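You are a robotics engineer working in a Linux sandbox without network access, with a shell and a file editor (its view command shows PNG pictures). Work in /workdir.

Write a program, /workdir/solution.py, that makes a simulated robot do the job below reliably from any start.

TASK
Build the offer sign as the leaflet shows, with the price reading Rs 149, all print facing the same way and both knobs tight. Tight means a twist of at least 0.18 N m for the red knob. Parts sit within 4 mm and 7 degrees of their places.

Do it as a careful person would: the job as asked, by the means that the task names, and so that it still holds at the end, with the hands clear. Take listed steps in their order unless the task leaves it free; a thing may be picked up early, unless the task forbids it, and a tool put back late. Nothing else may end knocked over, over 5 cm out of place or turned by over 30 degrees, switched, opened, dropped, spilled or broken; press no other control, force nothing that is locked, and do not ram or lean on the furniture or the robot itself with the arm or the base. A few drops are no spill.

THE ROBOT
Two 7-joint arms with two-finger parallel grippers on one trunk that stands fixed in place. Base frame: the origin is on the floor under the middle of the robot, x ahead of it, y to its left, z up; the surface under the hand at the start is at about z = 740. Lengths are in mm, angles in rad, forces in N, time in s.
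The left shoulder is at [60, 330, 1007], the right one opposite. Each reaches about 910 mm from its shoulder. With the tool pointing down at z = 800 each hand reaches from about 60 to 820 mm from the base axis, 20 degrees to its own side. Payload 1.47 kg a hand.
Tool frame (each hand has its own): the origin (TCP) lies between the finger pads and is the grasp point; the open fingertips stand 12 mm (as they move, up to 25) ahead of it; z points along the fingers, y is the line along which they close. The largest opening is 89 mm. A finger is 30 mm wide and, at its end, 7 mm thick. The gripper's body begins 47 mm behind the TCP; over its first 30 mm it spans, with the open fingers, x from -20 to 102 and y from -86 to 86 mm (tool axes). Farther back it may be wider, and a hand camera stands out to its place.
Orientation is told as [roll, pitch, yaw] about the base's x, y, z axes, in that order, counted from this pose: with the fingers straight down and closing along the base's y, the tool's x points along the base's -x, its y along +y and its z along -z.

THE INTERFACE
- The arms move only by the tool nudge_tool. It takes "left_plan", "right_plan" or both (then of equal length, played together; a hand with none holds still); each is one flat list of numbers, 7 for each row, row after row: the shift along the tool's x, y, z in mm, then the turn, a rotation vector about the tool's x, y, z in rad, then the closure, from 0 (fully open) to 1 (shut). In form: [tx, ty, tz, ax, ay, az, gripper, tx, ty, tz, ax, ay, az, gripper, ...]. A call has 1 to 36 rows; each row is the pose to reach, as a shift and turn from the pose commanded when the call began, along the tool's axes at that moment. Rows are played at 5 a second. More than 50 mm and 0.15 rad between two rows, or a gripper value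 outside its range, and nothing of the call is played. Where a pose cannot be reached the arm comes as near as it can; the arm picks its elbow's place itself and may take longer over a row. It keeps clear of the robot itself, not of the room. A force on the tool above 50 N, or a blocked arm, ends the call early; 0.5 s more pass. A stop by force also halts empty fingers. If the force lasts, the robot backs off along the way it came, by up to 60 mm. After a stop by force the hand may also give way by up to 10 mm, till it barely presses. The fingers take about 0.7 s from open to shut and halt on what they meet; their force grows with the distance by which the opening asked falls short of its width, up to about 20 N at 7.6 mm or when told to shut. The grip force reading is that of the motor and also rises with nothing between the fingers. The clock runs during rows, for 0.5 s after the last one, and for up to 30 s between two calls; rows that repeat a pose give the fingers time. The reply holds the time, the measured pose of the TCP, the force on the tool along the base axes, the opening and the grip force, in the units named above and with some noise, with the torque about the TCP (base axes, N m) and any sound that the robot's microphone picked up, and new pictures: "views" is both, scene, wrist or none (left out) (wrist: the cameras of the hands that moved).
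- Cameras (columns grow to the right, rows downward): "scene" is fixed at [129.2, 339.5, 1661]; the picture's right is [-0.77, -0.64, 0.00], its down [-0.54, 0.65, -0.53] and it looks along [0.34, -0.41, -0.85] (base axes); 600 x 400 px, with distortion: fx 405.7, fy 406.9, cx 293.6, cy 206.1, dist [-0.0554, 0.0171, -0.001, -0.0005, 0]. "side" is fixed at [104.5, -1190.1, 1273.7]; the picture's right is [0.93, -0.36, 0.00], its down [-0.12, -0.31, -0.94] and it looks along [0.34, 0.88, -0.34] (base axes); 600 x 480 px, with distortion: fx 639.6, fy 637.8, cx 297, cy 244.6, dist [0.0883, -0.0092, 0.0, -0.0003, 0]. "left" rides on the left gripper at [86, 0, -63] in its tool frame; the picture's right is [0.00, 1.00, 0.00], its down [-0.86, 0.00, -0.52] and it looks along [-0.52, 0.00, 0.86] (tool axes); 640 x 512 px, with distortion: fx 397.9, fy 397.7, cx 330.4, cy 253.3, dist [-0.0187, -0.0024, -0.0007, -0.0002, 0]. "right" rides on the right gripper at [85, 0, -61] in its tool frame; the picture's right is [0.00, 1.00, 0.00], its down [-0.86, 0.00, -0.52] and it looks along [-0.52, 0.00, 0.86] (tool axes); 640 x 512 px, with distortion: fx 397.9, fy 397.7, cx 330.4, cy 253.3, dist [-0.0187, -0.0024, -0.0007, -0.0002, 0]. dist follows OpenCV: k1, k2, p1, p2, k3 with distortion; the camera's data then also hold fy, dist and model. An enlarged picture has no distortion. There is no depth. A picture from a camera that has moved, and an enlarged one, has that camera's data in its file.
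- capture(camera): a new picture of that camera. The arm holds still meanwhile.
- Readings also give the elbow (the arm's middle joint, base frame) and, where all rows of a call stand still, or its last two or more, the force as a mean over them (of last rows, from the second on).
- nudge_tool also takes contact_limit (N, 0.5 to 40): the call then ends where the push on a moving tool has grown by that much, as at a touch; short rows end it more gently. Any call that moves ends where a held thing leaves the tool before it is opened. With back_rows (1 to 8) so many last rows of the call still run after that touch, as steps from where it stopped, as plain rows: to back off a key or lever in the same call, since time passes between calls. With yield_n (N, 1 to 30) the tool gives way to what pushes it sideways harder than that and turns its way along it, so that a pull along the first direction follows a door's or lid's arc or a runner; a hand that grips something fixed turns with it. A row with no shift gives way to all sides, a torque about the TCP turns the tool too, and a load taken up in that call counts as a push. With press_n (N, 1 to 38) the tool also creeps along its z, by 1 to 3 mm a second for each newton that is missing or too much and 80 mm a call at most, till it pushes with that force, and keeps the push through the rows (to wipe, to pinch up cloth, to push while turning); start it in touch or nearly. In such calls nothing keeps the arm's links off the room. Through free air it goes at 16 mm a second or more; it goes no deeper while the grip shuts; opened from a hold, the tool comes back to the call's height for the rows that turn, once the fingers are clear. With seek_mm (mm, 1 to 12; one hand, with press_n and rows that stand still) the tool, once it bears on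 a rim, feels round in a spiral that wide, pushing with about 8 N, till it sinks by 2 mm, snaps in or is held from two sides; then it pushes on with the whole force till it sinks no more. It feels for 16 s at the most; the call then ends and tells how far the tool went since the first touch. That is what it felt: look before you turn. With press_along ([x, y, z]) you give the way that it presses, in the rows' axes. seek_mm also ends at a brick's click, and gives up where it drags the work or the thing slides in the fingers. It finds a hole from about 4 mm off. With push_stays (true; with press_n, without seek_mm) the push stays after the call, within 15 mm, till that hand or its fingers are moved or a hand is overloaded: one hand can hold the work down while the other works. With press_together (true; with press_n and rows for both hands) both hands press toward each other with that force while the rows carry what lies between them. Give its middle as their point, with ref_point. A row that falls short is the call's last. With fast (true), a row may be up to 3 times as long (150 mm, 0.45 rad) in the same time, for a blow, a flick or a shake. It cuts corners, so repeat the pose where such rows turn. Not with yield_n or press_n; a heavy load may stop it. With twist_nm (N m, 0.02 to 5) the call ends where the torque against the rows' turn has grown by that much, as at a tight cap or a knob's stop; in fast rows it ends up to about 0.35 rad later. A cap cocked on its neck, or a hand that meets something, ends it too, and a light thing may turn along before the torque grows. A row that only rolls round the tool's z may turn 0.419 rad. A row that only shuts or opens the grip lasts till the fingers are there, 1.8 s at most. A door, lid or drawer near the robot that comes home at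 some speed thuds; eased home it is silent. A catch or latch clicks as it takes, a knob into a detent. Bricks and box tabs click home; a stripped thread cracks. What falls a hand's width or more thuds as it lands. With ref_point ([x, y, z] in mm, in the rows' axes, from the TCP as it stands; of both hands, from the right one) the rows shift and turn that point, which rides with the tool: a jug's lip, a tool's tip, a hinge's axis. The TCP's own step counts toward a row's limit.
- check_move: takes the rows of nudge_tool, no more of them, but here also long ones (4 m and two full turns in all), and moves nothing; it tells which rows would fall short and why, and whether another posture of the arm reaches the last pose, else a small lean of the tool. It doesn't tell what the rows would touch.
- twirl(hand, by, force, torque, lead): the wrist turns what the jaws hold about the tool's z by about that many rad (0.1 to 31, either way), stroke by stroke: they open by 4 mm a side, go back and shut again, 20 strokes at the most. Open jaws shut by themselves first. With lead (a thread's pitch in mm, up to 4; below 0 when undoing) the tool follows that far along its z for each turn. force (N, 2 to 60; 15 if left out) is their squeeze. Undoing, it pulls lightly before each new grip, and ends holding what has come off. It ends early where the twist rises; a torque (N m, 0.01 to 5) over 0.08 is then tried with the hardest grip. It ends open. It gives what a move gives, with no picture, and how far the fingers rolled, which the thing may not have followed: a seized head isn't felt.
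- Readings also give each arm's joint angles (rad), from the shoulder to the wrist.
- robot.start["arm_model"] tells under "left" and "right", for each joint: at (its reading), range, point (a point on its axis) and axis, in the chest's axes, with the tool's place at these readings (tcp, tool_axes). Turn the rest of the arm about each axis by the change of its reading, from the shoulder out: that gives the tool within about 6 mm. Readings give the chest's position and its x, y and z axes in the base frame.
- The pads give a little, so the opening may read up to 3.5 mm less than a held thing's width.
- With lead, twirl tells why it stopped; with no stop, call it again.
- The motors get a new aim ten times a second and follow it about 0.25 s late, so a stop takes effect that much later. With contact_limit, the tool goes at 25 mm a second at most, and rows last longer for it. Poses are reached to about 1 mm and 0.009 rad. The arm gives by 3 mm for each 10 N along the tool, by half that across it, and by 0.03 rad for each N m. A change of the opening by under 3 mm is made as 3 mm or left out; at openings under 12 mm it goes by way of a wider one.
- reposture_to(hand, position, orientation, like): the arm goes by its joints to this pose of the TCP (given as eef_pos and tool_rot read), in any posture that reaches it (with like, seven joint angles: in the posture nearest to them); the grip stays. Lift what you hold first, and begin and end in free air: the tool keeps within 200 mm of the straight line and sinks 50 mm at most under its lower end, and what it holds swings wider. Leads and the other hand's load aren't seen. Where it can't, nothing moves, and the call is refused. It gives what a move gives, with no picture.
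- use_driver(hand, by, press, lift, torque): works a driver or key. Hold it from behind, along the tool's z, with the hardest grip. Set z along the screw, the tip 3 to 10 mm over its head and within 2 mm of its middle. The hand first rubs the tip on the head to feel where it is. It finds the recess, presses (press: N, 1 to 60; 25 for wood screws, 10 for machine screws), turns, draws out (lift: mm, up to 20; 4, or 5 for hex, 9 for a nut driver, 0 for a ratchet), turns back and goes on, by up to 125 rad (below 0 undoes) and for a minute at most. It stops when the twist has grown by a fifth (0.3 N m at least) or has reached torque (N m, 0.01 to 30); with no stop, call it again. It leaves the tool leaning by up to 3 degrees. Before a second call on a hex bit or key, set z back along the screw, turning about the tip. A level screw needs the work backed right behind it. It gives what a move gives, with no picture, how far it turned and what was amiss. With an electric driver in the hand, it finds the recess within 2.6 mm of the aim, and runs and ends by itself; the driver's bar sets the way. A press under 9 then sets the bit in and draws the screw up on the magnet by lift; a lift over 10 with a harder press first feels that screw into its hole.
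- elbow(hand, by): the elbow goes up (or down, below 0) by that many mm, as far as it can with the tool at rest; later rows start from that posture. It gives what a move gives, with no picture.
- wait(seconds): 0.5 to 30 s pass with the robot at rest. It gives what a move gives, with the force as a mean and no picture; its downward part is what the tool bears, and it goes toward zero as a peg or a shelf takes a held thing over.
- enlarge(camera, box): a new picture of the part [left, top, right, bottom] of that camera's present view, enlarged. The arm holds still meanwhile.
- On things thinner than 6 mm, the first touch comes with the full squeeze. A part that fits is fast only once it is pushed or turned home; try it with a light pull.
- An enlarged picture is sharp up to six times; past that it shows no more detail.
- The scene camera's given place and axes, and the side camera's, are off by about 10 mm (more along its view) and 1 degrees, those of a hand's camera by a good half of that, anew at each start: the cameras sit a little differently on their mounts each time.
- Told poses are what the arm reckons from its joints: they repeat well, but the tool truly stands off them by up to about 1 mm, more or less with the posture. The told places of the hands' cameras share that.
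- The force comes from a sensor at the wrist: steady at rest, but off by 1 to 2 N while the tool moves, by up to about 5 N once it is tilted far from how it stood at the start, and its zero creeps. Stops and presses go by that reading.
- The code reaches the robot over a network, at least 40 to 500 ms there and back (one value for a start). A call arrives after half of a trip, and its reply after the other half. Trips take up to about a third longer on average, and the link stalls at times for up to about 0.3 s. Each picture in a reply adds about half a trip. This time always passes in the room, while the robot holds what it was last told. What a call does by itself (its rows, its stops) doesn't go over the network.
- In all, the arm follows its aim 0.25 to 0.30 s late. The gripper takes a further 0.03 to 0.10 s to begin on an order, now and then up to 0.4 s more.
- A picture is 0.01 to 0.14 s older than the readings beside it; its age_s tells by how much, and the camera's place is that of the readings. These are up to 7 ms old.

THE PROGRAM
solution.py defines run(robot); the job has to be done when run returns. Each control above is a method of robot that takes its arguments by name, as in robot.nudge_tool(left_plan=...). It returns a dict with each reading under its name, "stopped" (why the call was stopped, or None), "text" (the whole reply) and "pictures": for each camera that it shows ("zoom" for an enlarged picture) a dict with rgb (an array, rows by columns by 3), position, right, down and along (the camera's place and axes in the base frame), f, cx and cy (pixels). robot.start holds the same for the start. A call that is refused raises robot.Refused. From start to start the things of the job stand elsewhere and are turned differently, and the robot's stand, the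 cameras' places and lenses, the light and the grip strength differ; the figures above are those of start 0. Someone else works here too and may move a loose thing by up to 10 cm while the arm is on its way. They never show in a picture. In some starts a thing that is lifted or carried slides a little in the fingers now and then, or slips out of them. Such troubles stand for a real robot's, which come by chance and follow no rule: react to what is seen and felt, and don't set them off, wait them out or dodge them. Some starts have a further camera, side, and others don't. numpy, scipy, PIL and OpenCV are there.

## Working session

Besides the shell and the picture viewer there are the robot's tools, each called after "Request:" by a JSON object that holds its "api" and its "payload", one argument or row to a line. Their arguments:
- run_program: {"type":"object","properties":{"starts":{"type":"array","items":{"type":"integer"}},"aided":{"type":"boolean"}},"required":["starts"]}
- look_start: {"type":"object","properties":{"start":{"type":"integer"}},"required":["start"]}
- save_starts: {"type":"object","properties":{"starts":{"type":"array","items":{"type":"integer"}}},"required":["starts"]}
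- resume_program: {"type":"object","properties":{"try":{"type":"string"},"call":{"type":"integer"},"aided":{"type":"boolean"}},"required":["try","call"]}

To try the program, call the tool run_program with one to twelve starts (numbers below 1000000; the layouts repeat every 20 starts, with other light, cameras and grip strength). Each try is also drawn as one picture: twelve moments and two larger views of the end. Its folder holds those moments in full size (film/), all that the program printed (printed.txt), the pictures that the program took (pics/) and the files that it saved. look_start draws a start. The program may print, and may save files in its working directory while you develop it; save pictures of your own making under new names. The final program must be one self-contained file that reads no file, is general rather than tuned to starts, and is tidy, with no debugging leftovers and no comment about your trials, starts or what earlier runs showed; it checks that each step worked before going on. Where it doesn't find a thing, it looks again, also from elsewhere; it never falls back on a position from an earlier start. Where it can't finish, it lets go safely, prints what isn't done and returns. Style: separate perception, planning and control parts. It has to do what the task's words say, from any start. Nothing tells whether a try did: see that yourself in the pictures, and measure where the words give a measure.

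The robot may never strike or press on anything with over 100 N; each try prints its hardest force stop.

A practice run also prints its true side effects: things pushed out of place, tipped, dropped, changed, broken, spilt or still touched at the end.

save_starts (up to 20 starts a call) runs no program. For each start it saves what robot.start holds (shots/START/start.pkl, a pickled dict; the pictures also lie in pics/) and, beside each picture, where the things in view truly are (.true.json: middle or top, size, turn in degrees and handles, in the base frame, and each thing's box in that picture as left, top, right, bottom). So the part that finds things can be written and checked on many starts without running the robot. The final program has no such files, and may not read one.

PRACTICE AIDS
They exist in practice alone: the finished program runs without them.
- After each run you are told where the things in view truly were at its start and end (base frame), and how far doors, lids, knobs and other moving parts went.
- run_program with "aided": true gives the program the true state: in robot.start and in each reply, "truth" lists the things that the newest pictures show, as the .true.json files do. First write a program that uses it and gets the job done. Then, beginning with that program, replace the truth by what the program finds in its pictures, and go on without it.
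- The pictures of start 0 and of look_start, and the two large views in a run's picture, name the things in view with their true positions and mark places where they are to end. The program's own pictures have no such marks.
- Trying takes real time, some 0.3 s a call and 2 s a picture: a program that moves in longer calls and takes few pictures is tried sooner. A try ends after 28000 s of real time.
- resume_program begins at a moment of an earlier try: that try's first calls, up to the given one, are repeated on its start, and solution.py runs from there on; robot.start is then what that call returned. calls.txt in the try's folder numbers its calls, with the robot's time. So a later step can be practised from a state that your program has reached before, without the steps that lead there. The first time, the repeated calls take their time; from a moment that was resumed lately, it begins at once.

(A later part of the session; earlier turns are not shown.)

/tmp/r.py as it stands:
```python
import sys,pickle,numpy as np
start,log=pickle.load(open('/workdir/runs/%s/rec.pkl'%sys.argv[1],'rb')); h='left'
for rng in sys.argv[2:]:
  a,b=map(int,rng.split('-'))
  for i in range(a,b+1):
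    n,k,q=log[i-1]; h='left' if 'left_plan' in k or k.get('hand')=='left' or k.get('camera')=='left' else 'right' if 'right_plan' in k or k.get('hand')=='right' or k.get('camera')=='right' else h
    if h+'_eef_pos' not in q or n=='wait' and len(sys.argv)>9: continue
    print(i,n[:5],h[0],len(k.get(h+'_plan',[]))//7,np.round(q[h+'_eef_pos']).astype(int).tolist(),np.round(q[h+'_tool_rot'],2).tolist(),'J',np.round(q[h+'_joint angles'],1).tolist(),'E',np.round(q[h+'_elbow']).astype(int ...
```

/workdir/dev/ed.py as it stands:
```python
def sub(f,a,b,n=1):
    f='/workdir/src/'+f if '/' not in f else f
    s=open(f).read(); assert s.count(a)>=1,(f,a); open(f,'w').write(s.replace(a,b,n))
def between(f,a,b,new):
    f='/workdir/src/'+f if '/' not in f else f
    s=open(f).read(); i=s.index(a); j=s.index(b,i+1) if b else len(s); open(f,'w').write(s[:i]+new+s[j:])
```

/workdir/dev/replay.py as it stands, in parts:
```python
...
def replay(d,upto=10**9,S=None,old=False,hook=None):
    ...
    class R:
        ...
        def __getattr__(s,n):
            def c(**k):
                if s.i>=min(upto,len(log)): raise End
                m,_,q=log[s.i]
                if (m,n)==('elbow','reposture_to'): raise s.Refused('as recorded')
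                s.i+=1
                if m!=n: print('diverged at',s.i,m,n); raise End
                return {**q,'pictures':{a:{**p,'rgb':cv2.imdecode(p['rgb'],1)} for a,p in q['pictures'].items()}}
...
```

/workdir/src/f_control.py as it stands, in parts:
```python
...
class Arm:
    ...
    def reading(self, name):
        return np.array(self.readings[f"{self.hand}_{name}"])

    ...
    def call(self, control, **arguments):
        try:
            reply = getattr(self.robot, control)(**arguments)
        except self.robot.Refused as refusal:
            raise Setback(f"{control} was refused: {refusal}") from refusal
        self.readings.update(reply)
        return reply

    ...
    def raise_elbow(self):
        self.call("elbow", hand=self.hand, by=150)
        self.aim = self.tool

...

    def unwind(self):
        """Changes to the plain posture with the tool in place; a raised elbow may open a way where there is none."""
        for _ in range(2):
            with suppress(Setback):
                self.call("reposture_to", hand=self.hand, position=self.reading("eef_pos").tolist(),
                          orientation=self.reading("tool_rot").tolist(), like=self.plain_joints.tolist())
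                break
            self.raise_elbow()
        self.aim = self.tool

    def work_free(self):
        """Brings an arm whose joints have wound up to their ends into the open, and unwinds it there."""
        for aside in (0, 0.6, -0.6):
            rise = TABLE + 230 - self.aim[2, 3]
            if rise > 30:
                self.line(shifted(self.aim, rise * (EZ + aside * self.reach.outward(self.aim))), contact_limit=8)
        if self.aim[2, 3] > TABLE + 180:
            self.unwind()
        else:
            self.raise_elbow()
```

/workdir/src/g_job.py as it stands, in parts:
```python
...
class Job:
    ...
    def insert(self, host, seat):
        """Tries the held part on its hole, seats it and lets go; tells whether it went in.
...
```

```bash
cd /workdir; awk '$1>=625 && $1<=690' runs/060_start279/trace.txt | grep -v "follow foot" | cut -c1-220 | head -30; echo;  awk '$1>=1010 && $1<=1075' runs/060_start274/trace.txt | grep -v "follow foot" | cut -c1-220 | head -24; echo; grep -c "REFUSED" runs/060*/trace.txt | tr '\n' ' '; grep -h "work_free\|out of reach" runs/060*/trace.txt | grep -v elbow | cut -c1-220 | head
```

```text
  631 #366 p70   follow top rail s0.94 c1.00 [0.92 0.98] [352 441] d [-0.3 -0.   0.3] [0.3 0.1 0.1]
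  631 #366 p70 install knob top rail [-100.0,0,16.2]
  631 #366 p70  park left
  636 #367 p70  pick knob@[449.8, -180.5, 752.8] y-2 l0 G([0, 0, 32] a[0.0, 0.0, -1.0] w26)
  641 #370 p71   follow knob s0.87 c1.00 [0.87 0.88 0.94 0.95] [41 38 40 75] d [-0.1 -0.   0.2] [-0.   0.6  0.3]
  644 #372 p71   = wrench [-0.4, -0.8, 0.4, 0.11, -0.07, 0.02] at [450.1, -181.2, 831.5] w44.7
  646 #373 p71   >> nudge_tool {'contact_limit': 6} stopped in row 2 (right hand): the force on the tool changed by as much as was asked; the commanded pose now lies on the row's line, as far along as the tool got
  646 #373 p71   !! Setback the fingers met something at the knob
  646 #373 p71 recover
  649 #375 p71  = set_fingers 50 -> 50.1 0.1N
  650 #376 p71 install knob top rail [-100.0,0,16.2]
  650 #376 p71  pick knob@[445.3, -260.9, 753.4] y-2 l1 G([0, 0, 32] a[0.0, 0.0, -1.0] w26)
  654 #379 p72   follow knob s0.89 c1.00 [0.91 0.88 0.94 0.96] [52 40 40 75] d [ 0.2  0.3 -0.4] [ 0.4 -0.2  0.1]
  656 #381 p72   = wrench [-0.8, -0.7, 0.3, 0.1, -0.11, 0.02] at [445.9, -259.4, 832.6] w44.7
  660 #383 p72   = wrench [-0.3, -0.9, 0.5, 0.13, -0.04, 0.02] at [445.7, -259.9, 777.5] w44.7
  662 #384 p72   = set_fingers 0 -> 27.9 27.9N
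  665 #386 p72   = wrench [-0.5, -0.8, 0.4, 0.11, -0.07, 0.02] at [445.6, -260.1, 795.6] w27.9
  667 #389 p73   follow knob s0.95 held n106 d [ 0.   0.1 -0.2] [ 0.1  0.  -0. ]
  667 #389 p73  insert top rail@[527.4, 18.2, 900.0] y0 l0 [-100.0, 0.0, 16.2]
  672 #392 p74   follow knob s0.92 held n107 d [ 0.1  0.1 -0.3] [ 0. -0. -0.]
  672 #392 p74   follow top rail s0.87 c1.00 [0.9] [347] d [-0.3 -0.4  0.1] [ 0.2  0.  -0.2]
  675 #394 p74   = wrench [-0.2, -0.9, 0.2, 0.14, -0.02, 0.03] at [427.1, 19.5, 947.2] w27.9
  678 #396 p74   = wrench [-0.4, -0.8, 0.2, 0.12, -0.05, 0.02] at [427.7, 20.1, 936.6] w27.9
  679 #397 p74   = set_fingers 45 -> 44.7 0.0N
  679 #397 p74  confirm knob@[428.1, 20.1, 911.3] y-1 l0
  686 #403 p76   follow knob s0.89 c1.00 [0.94 0.95] [75 75] d [ 0.7  0.2 -0.8] [-0.   0.4 -0.4]
  686 #403 p76 tighten knob@[427.5, 19.8, 911.3] y0 l0 top rail@[527.5, 18.1, 900.1] y0 l0

 1010 #500 p71  = wrench [-1.3, 1.4, 0.2, 0.13, 0.08, 0.28] at [479.3, 103.8, 930.4] w26.7
 1012 #502 p71  = wrench [0.1, 0.3, 0.1, 0.19, -0.03, 0.31] at [479.3, 104.0, 930.4] w26.7
 1013 #503 p71  = set_fingers 36 -> 36.0 0.1N
 1015 #504 p71 install knob top rail [100.0,0,16.2]
 1015 #504 p71  pick knob@[519.0, -224.1, 754.3] y-1 l2 G([0, 0, 32] a[0.0, 0.0, -1.0] w26)
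 1020 #507 p72   follow knob s0.80 c1.00 [0.92 0.75 0.72 0.9 ] [38 40 38 75] d [ 0.6  0.5 -0.8] [-0.3 -0.7 -1.4]
 1024 #509 p72   = wrench [-0.2, -0.2, 0.2, 0.05, -0.04, 0.01] at [519.9, -223.8, 832.4] w45.3
 1028 #511 p72   = wrench [0.2, -0.4, 0.6, 0.08, 0.02, 0.02] at [520.3, -224.1, 777.0] w45.3
 1030 #512 p72   = set_fingers 0 -> 0.0 20.6N
 1031 #513 p72   = set_fingers 45 -> 45.3 0.1N
 1033 #514 p72   lose knob@[519.6, -223.6, 753.4] y-2 l1
 1033 #514 p72    search [519.57, -223.58, 753.43] knob
 1048 #521 p74     = take_stock poster@[714.4, -283.3, 782.3] y-95 l2 s0.82 | 7@[564.7, -343.6, 781.5] y-96 l0 s0.73 | block@[646.2, -275.0, 788.9] y85 l7 s0.64 | knob@[513.3, -311.6, 754.8] y-5 l1 s0.67
 1048 #521 p74   !! Setback the fingers didn't close on the knob
 1048 #521 p74 recover
 1052 #523 p74  = set_fingers 89 -> 88.7 0.1N
 1053 #524 p74 install knob top rail [100.0,0,16.2]
 1053 #524 p74  pick knob@[513.3, -311.6, 754.8] y-5 l1 G([0, 0, 32] a[0.0, 0.0, -1.0] w26)
 1060 #528 p75   follow knob s0.76 c1.00 [0.64 0.87 0.89] [49 40 75] d [ 0.4  0.6 -0.7] [0.  0.8 1.1]
 1064 #530 p75   = wrench [0.0, -0.2, 0.0, 0.03, 0.0, 0.01] at [513.2, -310.6, 832.8] w44.3
 1068 #532 p75   = wrench [0.1, -0.1, 0.5, 0.04, 0.02, 0.01] at [513.4, -310.3, 778.2] w44.3
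 1070 #533 p75   = set_fingers 0 -> 27.9 26.0N
 1073 #535 p75   = wrench [0.1, -0.3, -0.2, 0.06, 0.01, 0.0] at [513.3, -310.8, 796.0] w27.9

runs/060_start273/trace.txt:0 runs/060_start274/trace.txt:0 runs/060_start275/trace.txt:0 runs/060_start276/trace.txt:0 runs/060_start277/trace.txt:0 runs/060_start278/trace.txt:0 runs/060_start279/trace.txt:0 runs/060_start280/trace.txt:0 runs/060_start281/trace.txt:0 runs/060_start283/trace.txt:0 runs/060_start285/trace.txt:0 runs/060_start290/trace.txt:2 
```

```bash
cd /workdir; grep -B3 -A3 "REFUSED" runs/060_start290/trace.txt | cut -c1-260; n=$(grep -m1 REFUSED runs/060_start290/trace.txt | sed -E 's/.*#([0-9]+).*/\1/'); python /tmp/r.py 060_start290 $((n-2))-$((n+6)) | grep -v wait
```

```text
  190 #97 p20  insert foot@[509.5, -52.9, 757.0] y32 l0 [100.0, 0.0, 12.0]
  190 #97 p20   park left
  192 #98 p20    unwind
  192 #98 p20     REFUSED reposture_to {'position': [470.2, 300.0, 1120.3], 'orientation': [0.0, -0.0, 1.58], 'like': [0.08, 0.0, 0.0, 1.76, 0.0, 1.4, -1.49]} it found no way there; nothing moved
  194 #99 p20     >> elbow {'hand': 'left', 'by': 150} left hand out of reach, approached as far as the arm can: row 1
  194 #99 p20     REFUSED reposture_to {'position': [469.8, 299.9, 1120.3], 'orientation': [0.0, -0.0, 1.58], 'like': [0.08, 0.0, 0.0, 1.82, 0.0, 1.4, -1.49]} it found no way there; nothing moved
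  195 #100 p20     >> elbow {'hand': 'left', 'by': 150} left hand out of reach, approached as far as the arm can: row 1
  199 #103 p21   follow post s0.95 held n116 d [0.1 0.1 0. ] [-0.1  0.2  0. ]
  199 #103 p21   follow foot s0.90 c1.00 [0.95] [189] d [-1.4  0.4  0.1] [ 0.  -0.   0.1]
98 nudge l 7 [470, 300, 1120] [0.0, -0.0, 1.58] J [-1.4, 0.8, 2.1, 1.8, -0.7, 1.8, -0.8] E [143, 519, 1222] w 12.1 
99 elbow l 0 [470, 300, 1120] [0.0, -0.0, 1.58] J [-2.1, 0.3, 2.4, 1.8, -0.2, 1.6, -1.3] E [62, 396, 1297] w 12.1 
100 elbow l 0 [470, 300, 1120] [0.0, -0.0, 1.58] J [-2.4, 0.3, 2.6, 1.8, -0.1, 1.5, -1.4] E [55, 370, 1302] w 12.1 
101 nudge l 9 [593, 1, 949] [-0.0, 0.0, 0.57] J [-2.2, -0.6, 2.6, 1.3, 0.3, 1.3, -2.2] E [208, 185, 1221] w 12.1 
104 nudge l 2 [591, 0, 947] [-0.0, 0.0, 0.57] J [-2.2, -0.6, 2.6, 1.3, 0.3, 1.3, -2.2] E [206, 184, 1222] w 12.1 
```

```bash
cd /workdir; cat > solution.py <<'E'
import numpy as np
def run(robot):
    s=robot.start
    h='right' if abs(s['right_eef_pos'][0]-540)<5 else 'left'
    pos,rot=np.array(s[h+'_eef_pos']),s[h+'_tool_rot']; J=s[h+'_joint angles']; print(h,pos,J)
    def go(p,like):
        try: return robot.reposture_to(hand=h,position=list(map(float,p)),orientation=list(rot),**({'like':list(map(float,like))} if like is not None else {}))
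        except robot.Refused as e: return None
    side=1 if h=='left' else -1
    sw=-side*np.arctan2(pos[1]-330*side,pos[0]-60)
    plain=np.array([sw,0,0,J[3],0,1.4,-1.6])
    for tag,d,l in [('same',(0,0,0),0),('up',(0,0,70),0),('in',(-70,0,0),0),('out',(70,0,0),0),('down',(0,0,-60),0),('y+',(0,100*side,0),0),('y-',(0,-100*side,0),0),('inup',(-70,0,70),0),
                    ('half',(0,0,0),0.5),('third',(0,0,0),0.3),('over',(0,0,0),-0.3)]:
        like=plain+l*(np.array(J)-plain)
        r=go(pos+d,like)
        if r is None: print(tag,'no'); continue
        a=np.round(r[h+'_joint angles'],1).tolist(); b=go(pos,J)
        print(tag,'ok',a,'back',b and np.round(b[h+'_joint angles'],1).tolist())
        if b is None: break
E
```

```text
(no output)
```

Request:
{"api": "resume_program", "payload": {
  "try": "runs/060_start290",
  "call": 98
}}

```text
start 290: the program ran to its end; ended at 196 s after 10 calls; force stops 0; side effects: sign post is still touched; picture: runs/061_start290/film.png
truly, at the start (base frame, mm): sign foot middle [509.0, -53.0, 757.0], turned 33.0 degrees; sign post middle [386.0, 163.0, 824.0], turned -90.0 degrees; sign post middle [456.0, 162.0, 824.0], turned -90.0 degrees; red price rail middle [443.0, 344.0, 761.0], turned -3.0 degrees; rupee price block middle [443.0, -311.0, 781.0], turned -91.0 degrees; one price block middle [520.0, -238.0, 781.0], turned -91.0 degrees; four price block middle [552.0, -473.0, 750.0], turned -163.0 degrees; nine price block middle [445.0, -236.0, 781.0], turned -91.0 degrees; black top rail middle [427.0, 258.0, 768.0], turned 179.0 degrees; offer poster middle [590.0, -311.0, 781.0], turned -91.0 degrees; red knob middle [387.0, -267.0, 754.0], turned 89.0 degrees; red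 knob middle [385.0, -347.0, 754.0], turned 89.0 degrees; seven price block middle [442.0, -383.0, 781.0], turned -91.0 degrees; five price block middle [518.0, -310.0, 781.0], turned -91.0 degrees; price block tray middle [483.0, -309.0, 752.0], turned -91.0 degrees; sign frame tray middle [457.0, 237.0, 754.0], turned -90.0 degrees
truly, at the end (base frame, mm): sign foot middle [509.0, -53.0, 757.0], turned 33.0 degrees; sign post middle [470.0, 301.0, 1072.0], turned -90.0 degrees; sign post middle [425.0, -107.0, 830.0], turned -57.0 degrees; red price rail middle [443.0, 344.0, 761.0], turned -3.0 degrees; rupee price block middle [443.0, -311.0, 781.0], turned -91.0 degrees; one price block middle [520.0, -238.0, 781.0], turned -91.0 degrees; four price block middle [552.0, -473.0, 750.0], turned -163.0 degrees; nine price block middle [445.0, -236.0, 781.0], turned -91.0 degrees; black top rail middle [427.0, 258.0, 768.0], turned 179.0 degrees; offer poster middle [590.0, -311.0, 781.0], turned -91.0 degrees; red knob middle [387.0, -267.0, 754.0], turned 89.0 degrees; red knob middle [385.0, -347.0, 754.0], turned 89.0 degrees; seven price block middle [442.0, -383.0, 781.0], turned -91.0 degrees; sign frame tray middle [457.0, 237.0, 754.0], turned -90.0 degrees; five price block middle [518.0, -310.0, 781.0], turned -91.0 degrees; price block tray middle [483.0, -309.0, 752.0], turned -91.0 degrees
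left [ 470.3  300.  1120. ] [-1.375, 0.845, 2.124, 1.763, -0.723, 1.838, -0.846]
same no
up no
in no
out no
down no
y+ no
y- no
inup no
half ok [-0.7, -0.3, 0.6, 1.8, 0.2, 1.5, -1.6] back None
```

Request:
{"api": "resume_program", "payload": {
  "try": "runs/056_start267",
  "call": 397
}}

```text
start 267: the program ran to its end; ended at 826 s after 22 calls; force stops 0; side effects: none; picture: runs/062_start267/film.png
truly, at the start (base frame, mm): sign foot middle [593.0, -29.0, 757.0], turned -13.0 degrees; sign post middle [478.0, 223.0, 824.0], turned -94.0 degrees; sign post middle [548.0, 219.0, 824.0], turned -94.0 degrees; red price rail middle [550.0, 414.0, 754.0], turned 176.0 degrees; rupee price block middle [536.0, -265.0, 781.0], turned -100.0 degrees; one price block middle [623.0, -204.0, 781.0], turned -100.0 degrees; four price block middle [598.0, -346.0, 781.0], turned -100.0 degrees; nine price block middle [549.0, -191.0, 781.0], turned -100.0 degrees; black top rail middle [553.0, 288.0, 768.0], turned -4.0 degrees; offer poster middle [682.0, -288.0, 781.0], turned -100.0 degrees; red knob middle [488.0, -213.0, 754.0], turned 80.0 degrees; red knob middle [474.0, -292.0, 754.0], turned 80.0 degrees; seven price block middle [524.0, -336.0, 781.0], turned -100.0 degrees; five price block middle [611.0, -275.0, 781.0], turned -100.0 degrees; price block tray middle [576.0, -269.0, 752.0], turned -100.0 degrees; sign frame tray middle [553.0, 293.0, 754.0], turned -94.0 degrees
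truly, at the end (base frame, mm): sign foot middle [536.0, -10.0, 757.0], turned -9.0 degrees; sign post middle [635.0, -26.0, 830.0], turned 81.0 degrees; sign post middle [438.0, 6.0, 830.0], turned -99.0 degrees; red price rail middle [536.0, -10.0, 815.0], turned -9.0 degrees; rupee price block middle [477.0, 0.0, 846.0], turned -7.0 degrees; one price block middle [518.0, -7.0, 846.0], turned -7.0 degrees; four price block middle [555.0, -13.0, 846.0], turned -7.0 degrees; nine price block middle [598.0, -19.0, 846.0], turned -7.0 degrees; black top rail middle [538.0, -10.0, 900.0], turned -9.0 degrees; offer poster middle [682.0, -288.0, 781.0], turned -100.0 degrees; red knob middle [488.0, -213.0, 754.0], turned 80.0 degrees; red knob middle [474.0, -292.0, 754.0], turned 80.0 degrees; seven price block middle [524.0, -336.0, 781.0], turned -100.0 degrees; sign frame tray middle [553.0, 294.0, 754.0], turned -94.0 degrees
left [ 330.2  480.  1080.1] [-2.08, 1.201, 2.384, 2.15, -0.759, 1.95, -1.178]
same ok [-0.5, -0.6, -0.0, 2.2, -0.0, 1.5, -2.1] back [-2.1, 1.2, 2.4, 2.2, -0.8, 2.0, -1.2]
up ok [-0.5, -0.5, -0.0, 2.0, -0.0, 1.7, -2.1] back [-2.1, 1.2, 2.4, 2.1, -0.8, 2.0, -1.2]
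in ok [-0.6, -0.8, -0.0, 2.4, -0.0, 1.6, -2.2] back [-2.1, 1.2, 2.4, 2.1, -0.8, 2.0, -1.2]
out ok [-0.3, -0.4, -0.1, 2.1, -0.0, 1.4, -2.0] back [-2.1, 1.2, 2.4, 2.1, -0.8, 2.0, -1.2]
down ok [-0.4, -0.6, -0.0, 2.4, -0.0, 1.3, -2.1] back [-2.1, 1.2, 2.4, 2.1, -0.8, 2.0, -1.2]
y+ ok [-0.2, -0.4, -0.5, 2.1, -0.2, 1.5, -2.1] back [-2.1, 1.2, 2.4, 2.1, -0.8, 2.0, -1.2]
y- ok [-0.2, -0.7, -0.0, 2.3, -0.0, 1.5, -1.8] back [-2.1, 1.2, 2.4, 2.2, -0.8, 2.0, -1.2]
inup ok [-0.6, -0.7, -0.0, 2.1, -0.0, 1.7, -2.2] back [-2.1, 1.2, 2.4, 2.1, -0.8, 2.0, -1.2]
half ok [-0.6, -0.6, 0.1, 2.2, 0.0, 1.5, -2.1] back [-2.1, 1.2, 2.4, 2.1, -0.8, 2.0, -1.2]
third ok [-0.5, -0.6, -0.0, 2.2, -0.0, 1.5, -2.1] back [-2.1, 1.2, 2.4, 2.1, -0.8, 2.0, -1.2]
over ok [0.0, -0.6, -0.4, 2.2, -0.2, 1.5, -1.8] back [-2.1, 1.2, 2.4, 2.1, -0.8, 2.0, -1.2]
```

```bash
cd /workdir; python - <<'E'
import sys; sys.path.insert(0,'dev')
from ed import *
between('f_control.py','    def unwind(self):','    def work_free','''    def unwind(self):
        """Changes to the plain posture with the tool in place; by halves if the arm finds no way there at once."""
        for share in (0, 0.3, 0.5, 0.7, 0):
            like = (1 - share) * self.plain_joints + share * self.reading("joint angles")
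            with suppress(Setback):
                self.call("reposture_to", hand=self.hand, position=self.reading("eef_pos").tolist(),
                          orientation=self.reading("tool_rot").tolist(), like=like.tolist())
                if self.contortion < 1:
                    break
        else:
            self.raise_elbow()
        self.aim = self.tool

''')
sub('dev/replay.py',"""m,_,q=log[s.i]
                if (m,n)==('elbow','reposture_to'): raise""","""m,k0,q=log[s.i]
                if n=='reposture_to' and (m!=n or np.abs(np.subtract(k0['like'],k['like'])).max()>0.05): raise""")
E
python build.py dev; cat dev/inject.py; cat dev/drops.py | head -40
```

```text
2530 lines
# practice harness: during the whole job, lets a carried part fall at a random row of its first carry
_INJ={'left':None,'rnd':None}
_hold=Arm.hold; _play=Arm.play
def _hold2(self,part,grip,release):
    if _INJ['rnd'] is None:
        _INJ['rnd']=r=np.random.default_rng(int(abs(self.camera.error).sum()*1e6)%2**31)
        _INJ['todo']=[str(r.choice(k.split('|'))) for k in _KINDS]; print('inject',_INJ['todo'])
    _hold(self,part,grip,release); _INJ['left']=None
    if part.kind in _INJ['todo'] and lean(part.pose)<10: _INJ['left']=int(_INJ['rnd'].integers(12,28))
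def _play2(self,poses,closures=None,**o):
    if self.load and _INJ['left'] is not None and not self.empty and len(poses)>1:
        if _INJ['left']<len(poses):
            n=_INJ['left']; _INJ['left']=None
            if n: 
                s=_play(self,poses[:n],None,**o)
                if s: return s
            _INJ['todo'].remove(self.load.kind); _t('DROP',_f(self.load)); print('%.0fs'%_ST['clock'],'DROP',_f(self.load))
            part=self.load; self.load=None; _play(self,[self.aim]*4,[1-(self.opening+7)/OPEN]*4); _play(self,[self.aim],[1.0]); self.load=part
            raise Setback('the %s has slipped out'%part.kind)
        _INJ['left']-=len(poses)
    return _play(self,poses,closures,**o)
Arm.hold=_hold2; Arm.play=_play2
# practice harness: lets go of parts over the bare table and checks that they can be fetched again
_SEAT={'top rail':(0,0,SHOULDER),'price rail':(0,0,COLLAR_TOP),'post':(SPAN,0,PLATE_TOP),'knob':(SPAN,0,163),'poster':(0,0,157),**{k:(x,0,72) for k,x in POCKETS.items()}}
def _build(self):
    rnd=np.random.default_rng(int(abs(self.arm.readings['right_eef_pos'][0]*1000+self.arm.readings['pictures']['left']['rgb'].sum()))%2**31)
    self.persist(self.survey); self.persist(self.draw_foot_near); out=[]; scene=self.scene
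    for kind in _KINDS:
        goal=scene.foot.pose@pose(_SEAT[kind]); n=[0]
        def get():
            n[0]+=1
            if self.arm.load and self.arm.empty:
                p=self.arm.load; self.arm.let_go(); self.lose(p)
            if not self.arm.load: self.fetch(kind,goal)
            part=self.arm.load
            if not part: return False
            cost,yaw=plan_seating(self.arm.reach,part,self.arm.grasp,goal,scene.obstacles())
            if part.kind==kind and cost<np.inf and self.arm.firm: return True
            self.set_down(goal); return False
        def drop():
            arm=self.arm; part=arm.load; room=scene.room(); ob=scene.obstacles()
            for i in range(3000):
                xy=np.array([rnd.uniform(430,700),part.middle[1]+rnd.uniform(-300,300)])
                T=resting(part.shape,turn(EZ,rnd.uniform(0,360))@turn(EX,rnd.uniform(-50,50)*('rail' in kind)),xy,TABLE+rnd.uniform(70,150))
                G=T@inverse(arm.grip)
                if xy[1]*arm.side>-60 and map_values(room,apply(T,part.shape.core)).min()>45-i/100 and points_down(G) and pose_cost(arm.reach,G,60,ob,20)<2: break
            arm.travel(G,ob); _t('DROP',_f(part)); arm.let_go(60); arm.call('wait',seconds=1.5); self.lose(part)
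        try:
            self.persist(get); self.persist(lambda:drop() if self.arm.load else None); n[0]=0; t0=_ST['clock']
            first=[_f(p) for p in scene.loose if family(p.kind)==family(kind)][-1:]
            self.persist(get); out.append('%s ok %d tries %ds %s'%(kind,n[0],_ST['clock']-t0,first)); _t('GOT',out[-1])
            if kind!=_KINDS[min(len(out),len(_KINDS)-1)] or len(out)==len(_KINDS): self.persist(lambda:self.set_down(goal) if self.arm.load else None)
        except Unfinished as e:
            out.append('%s FAIL %s'%(kind,e)); _t(out[-1]); self.withdraw()
    return '\n'.join(out)
Job.build=_build
```

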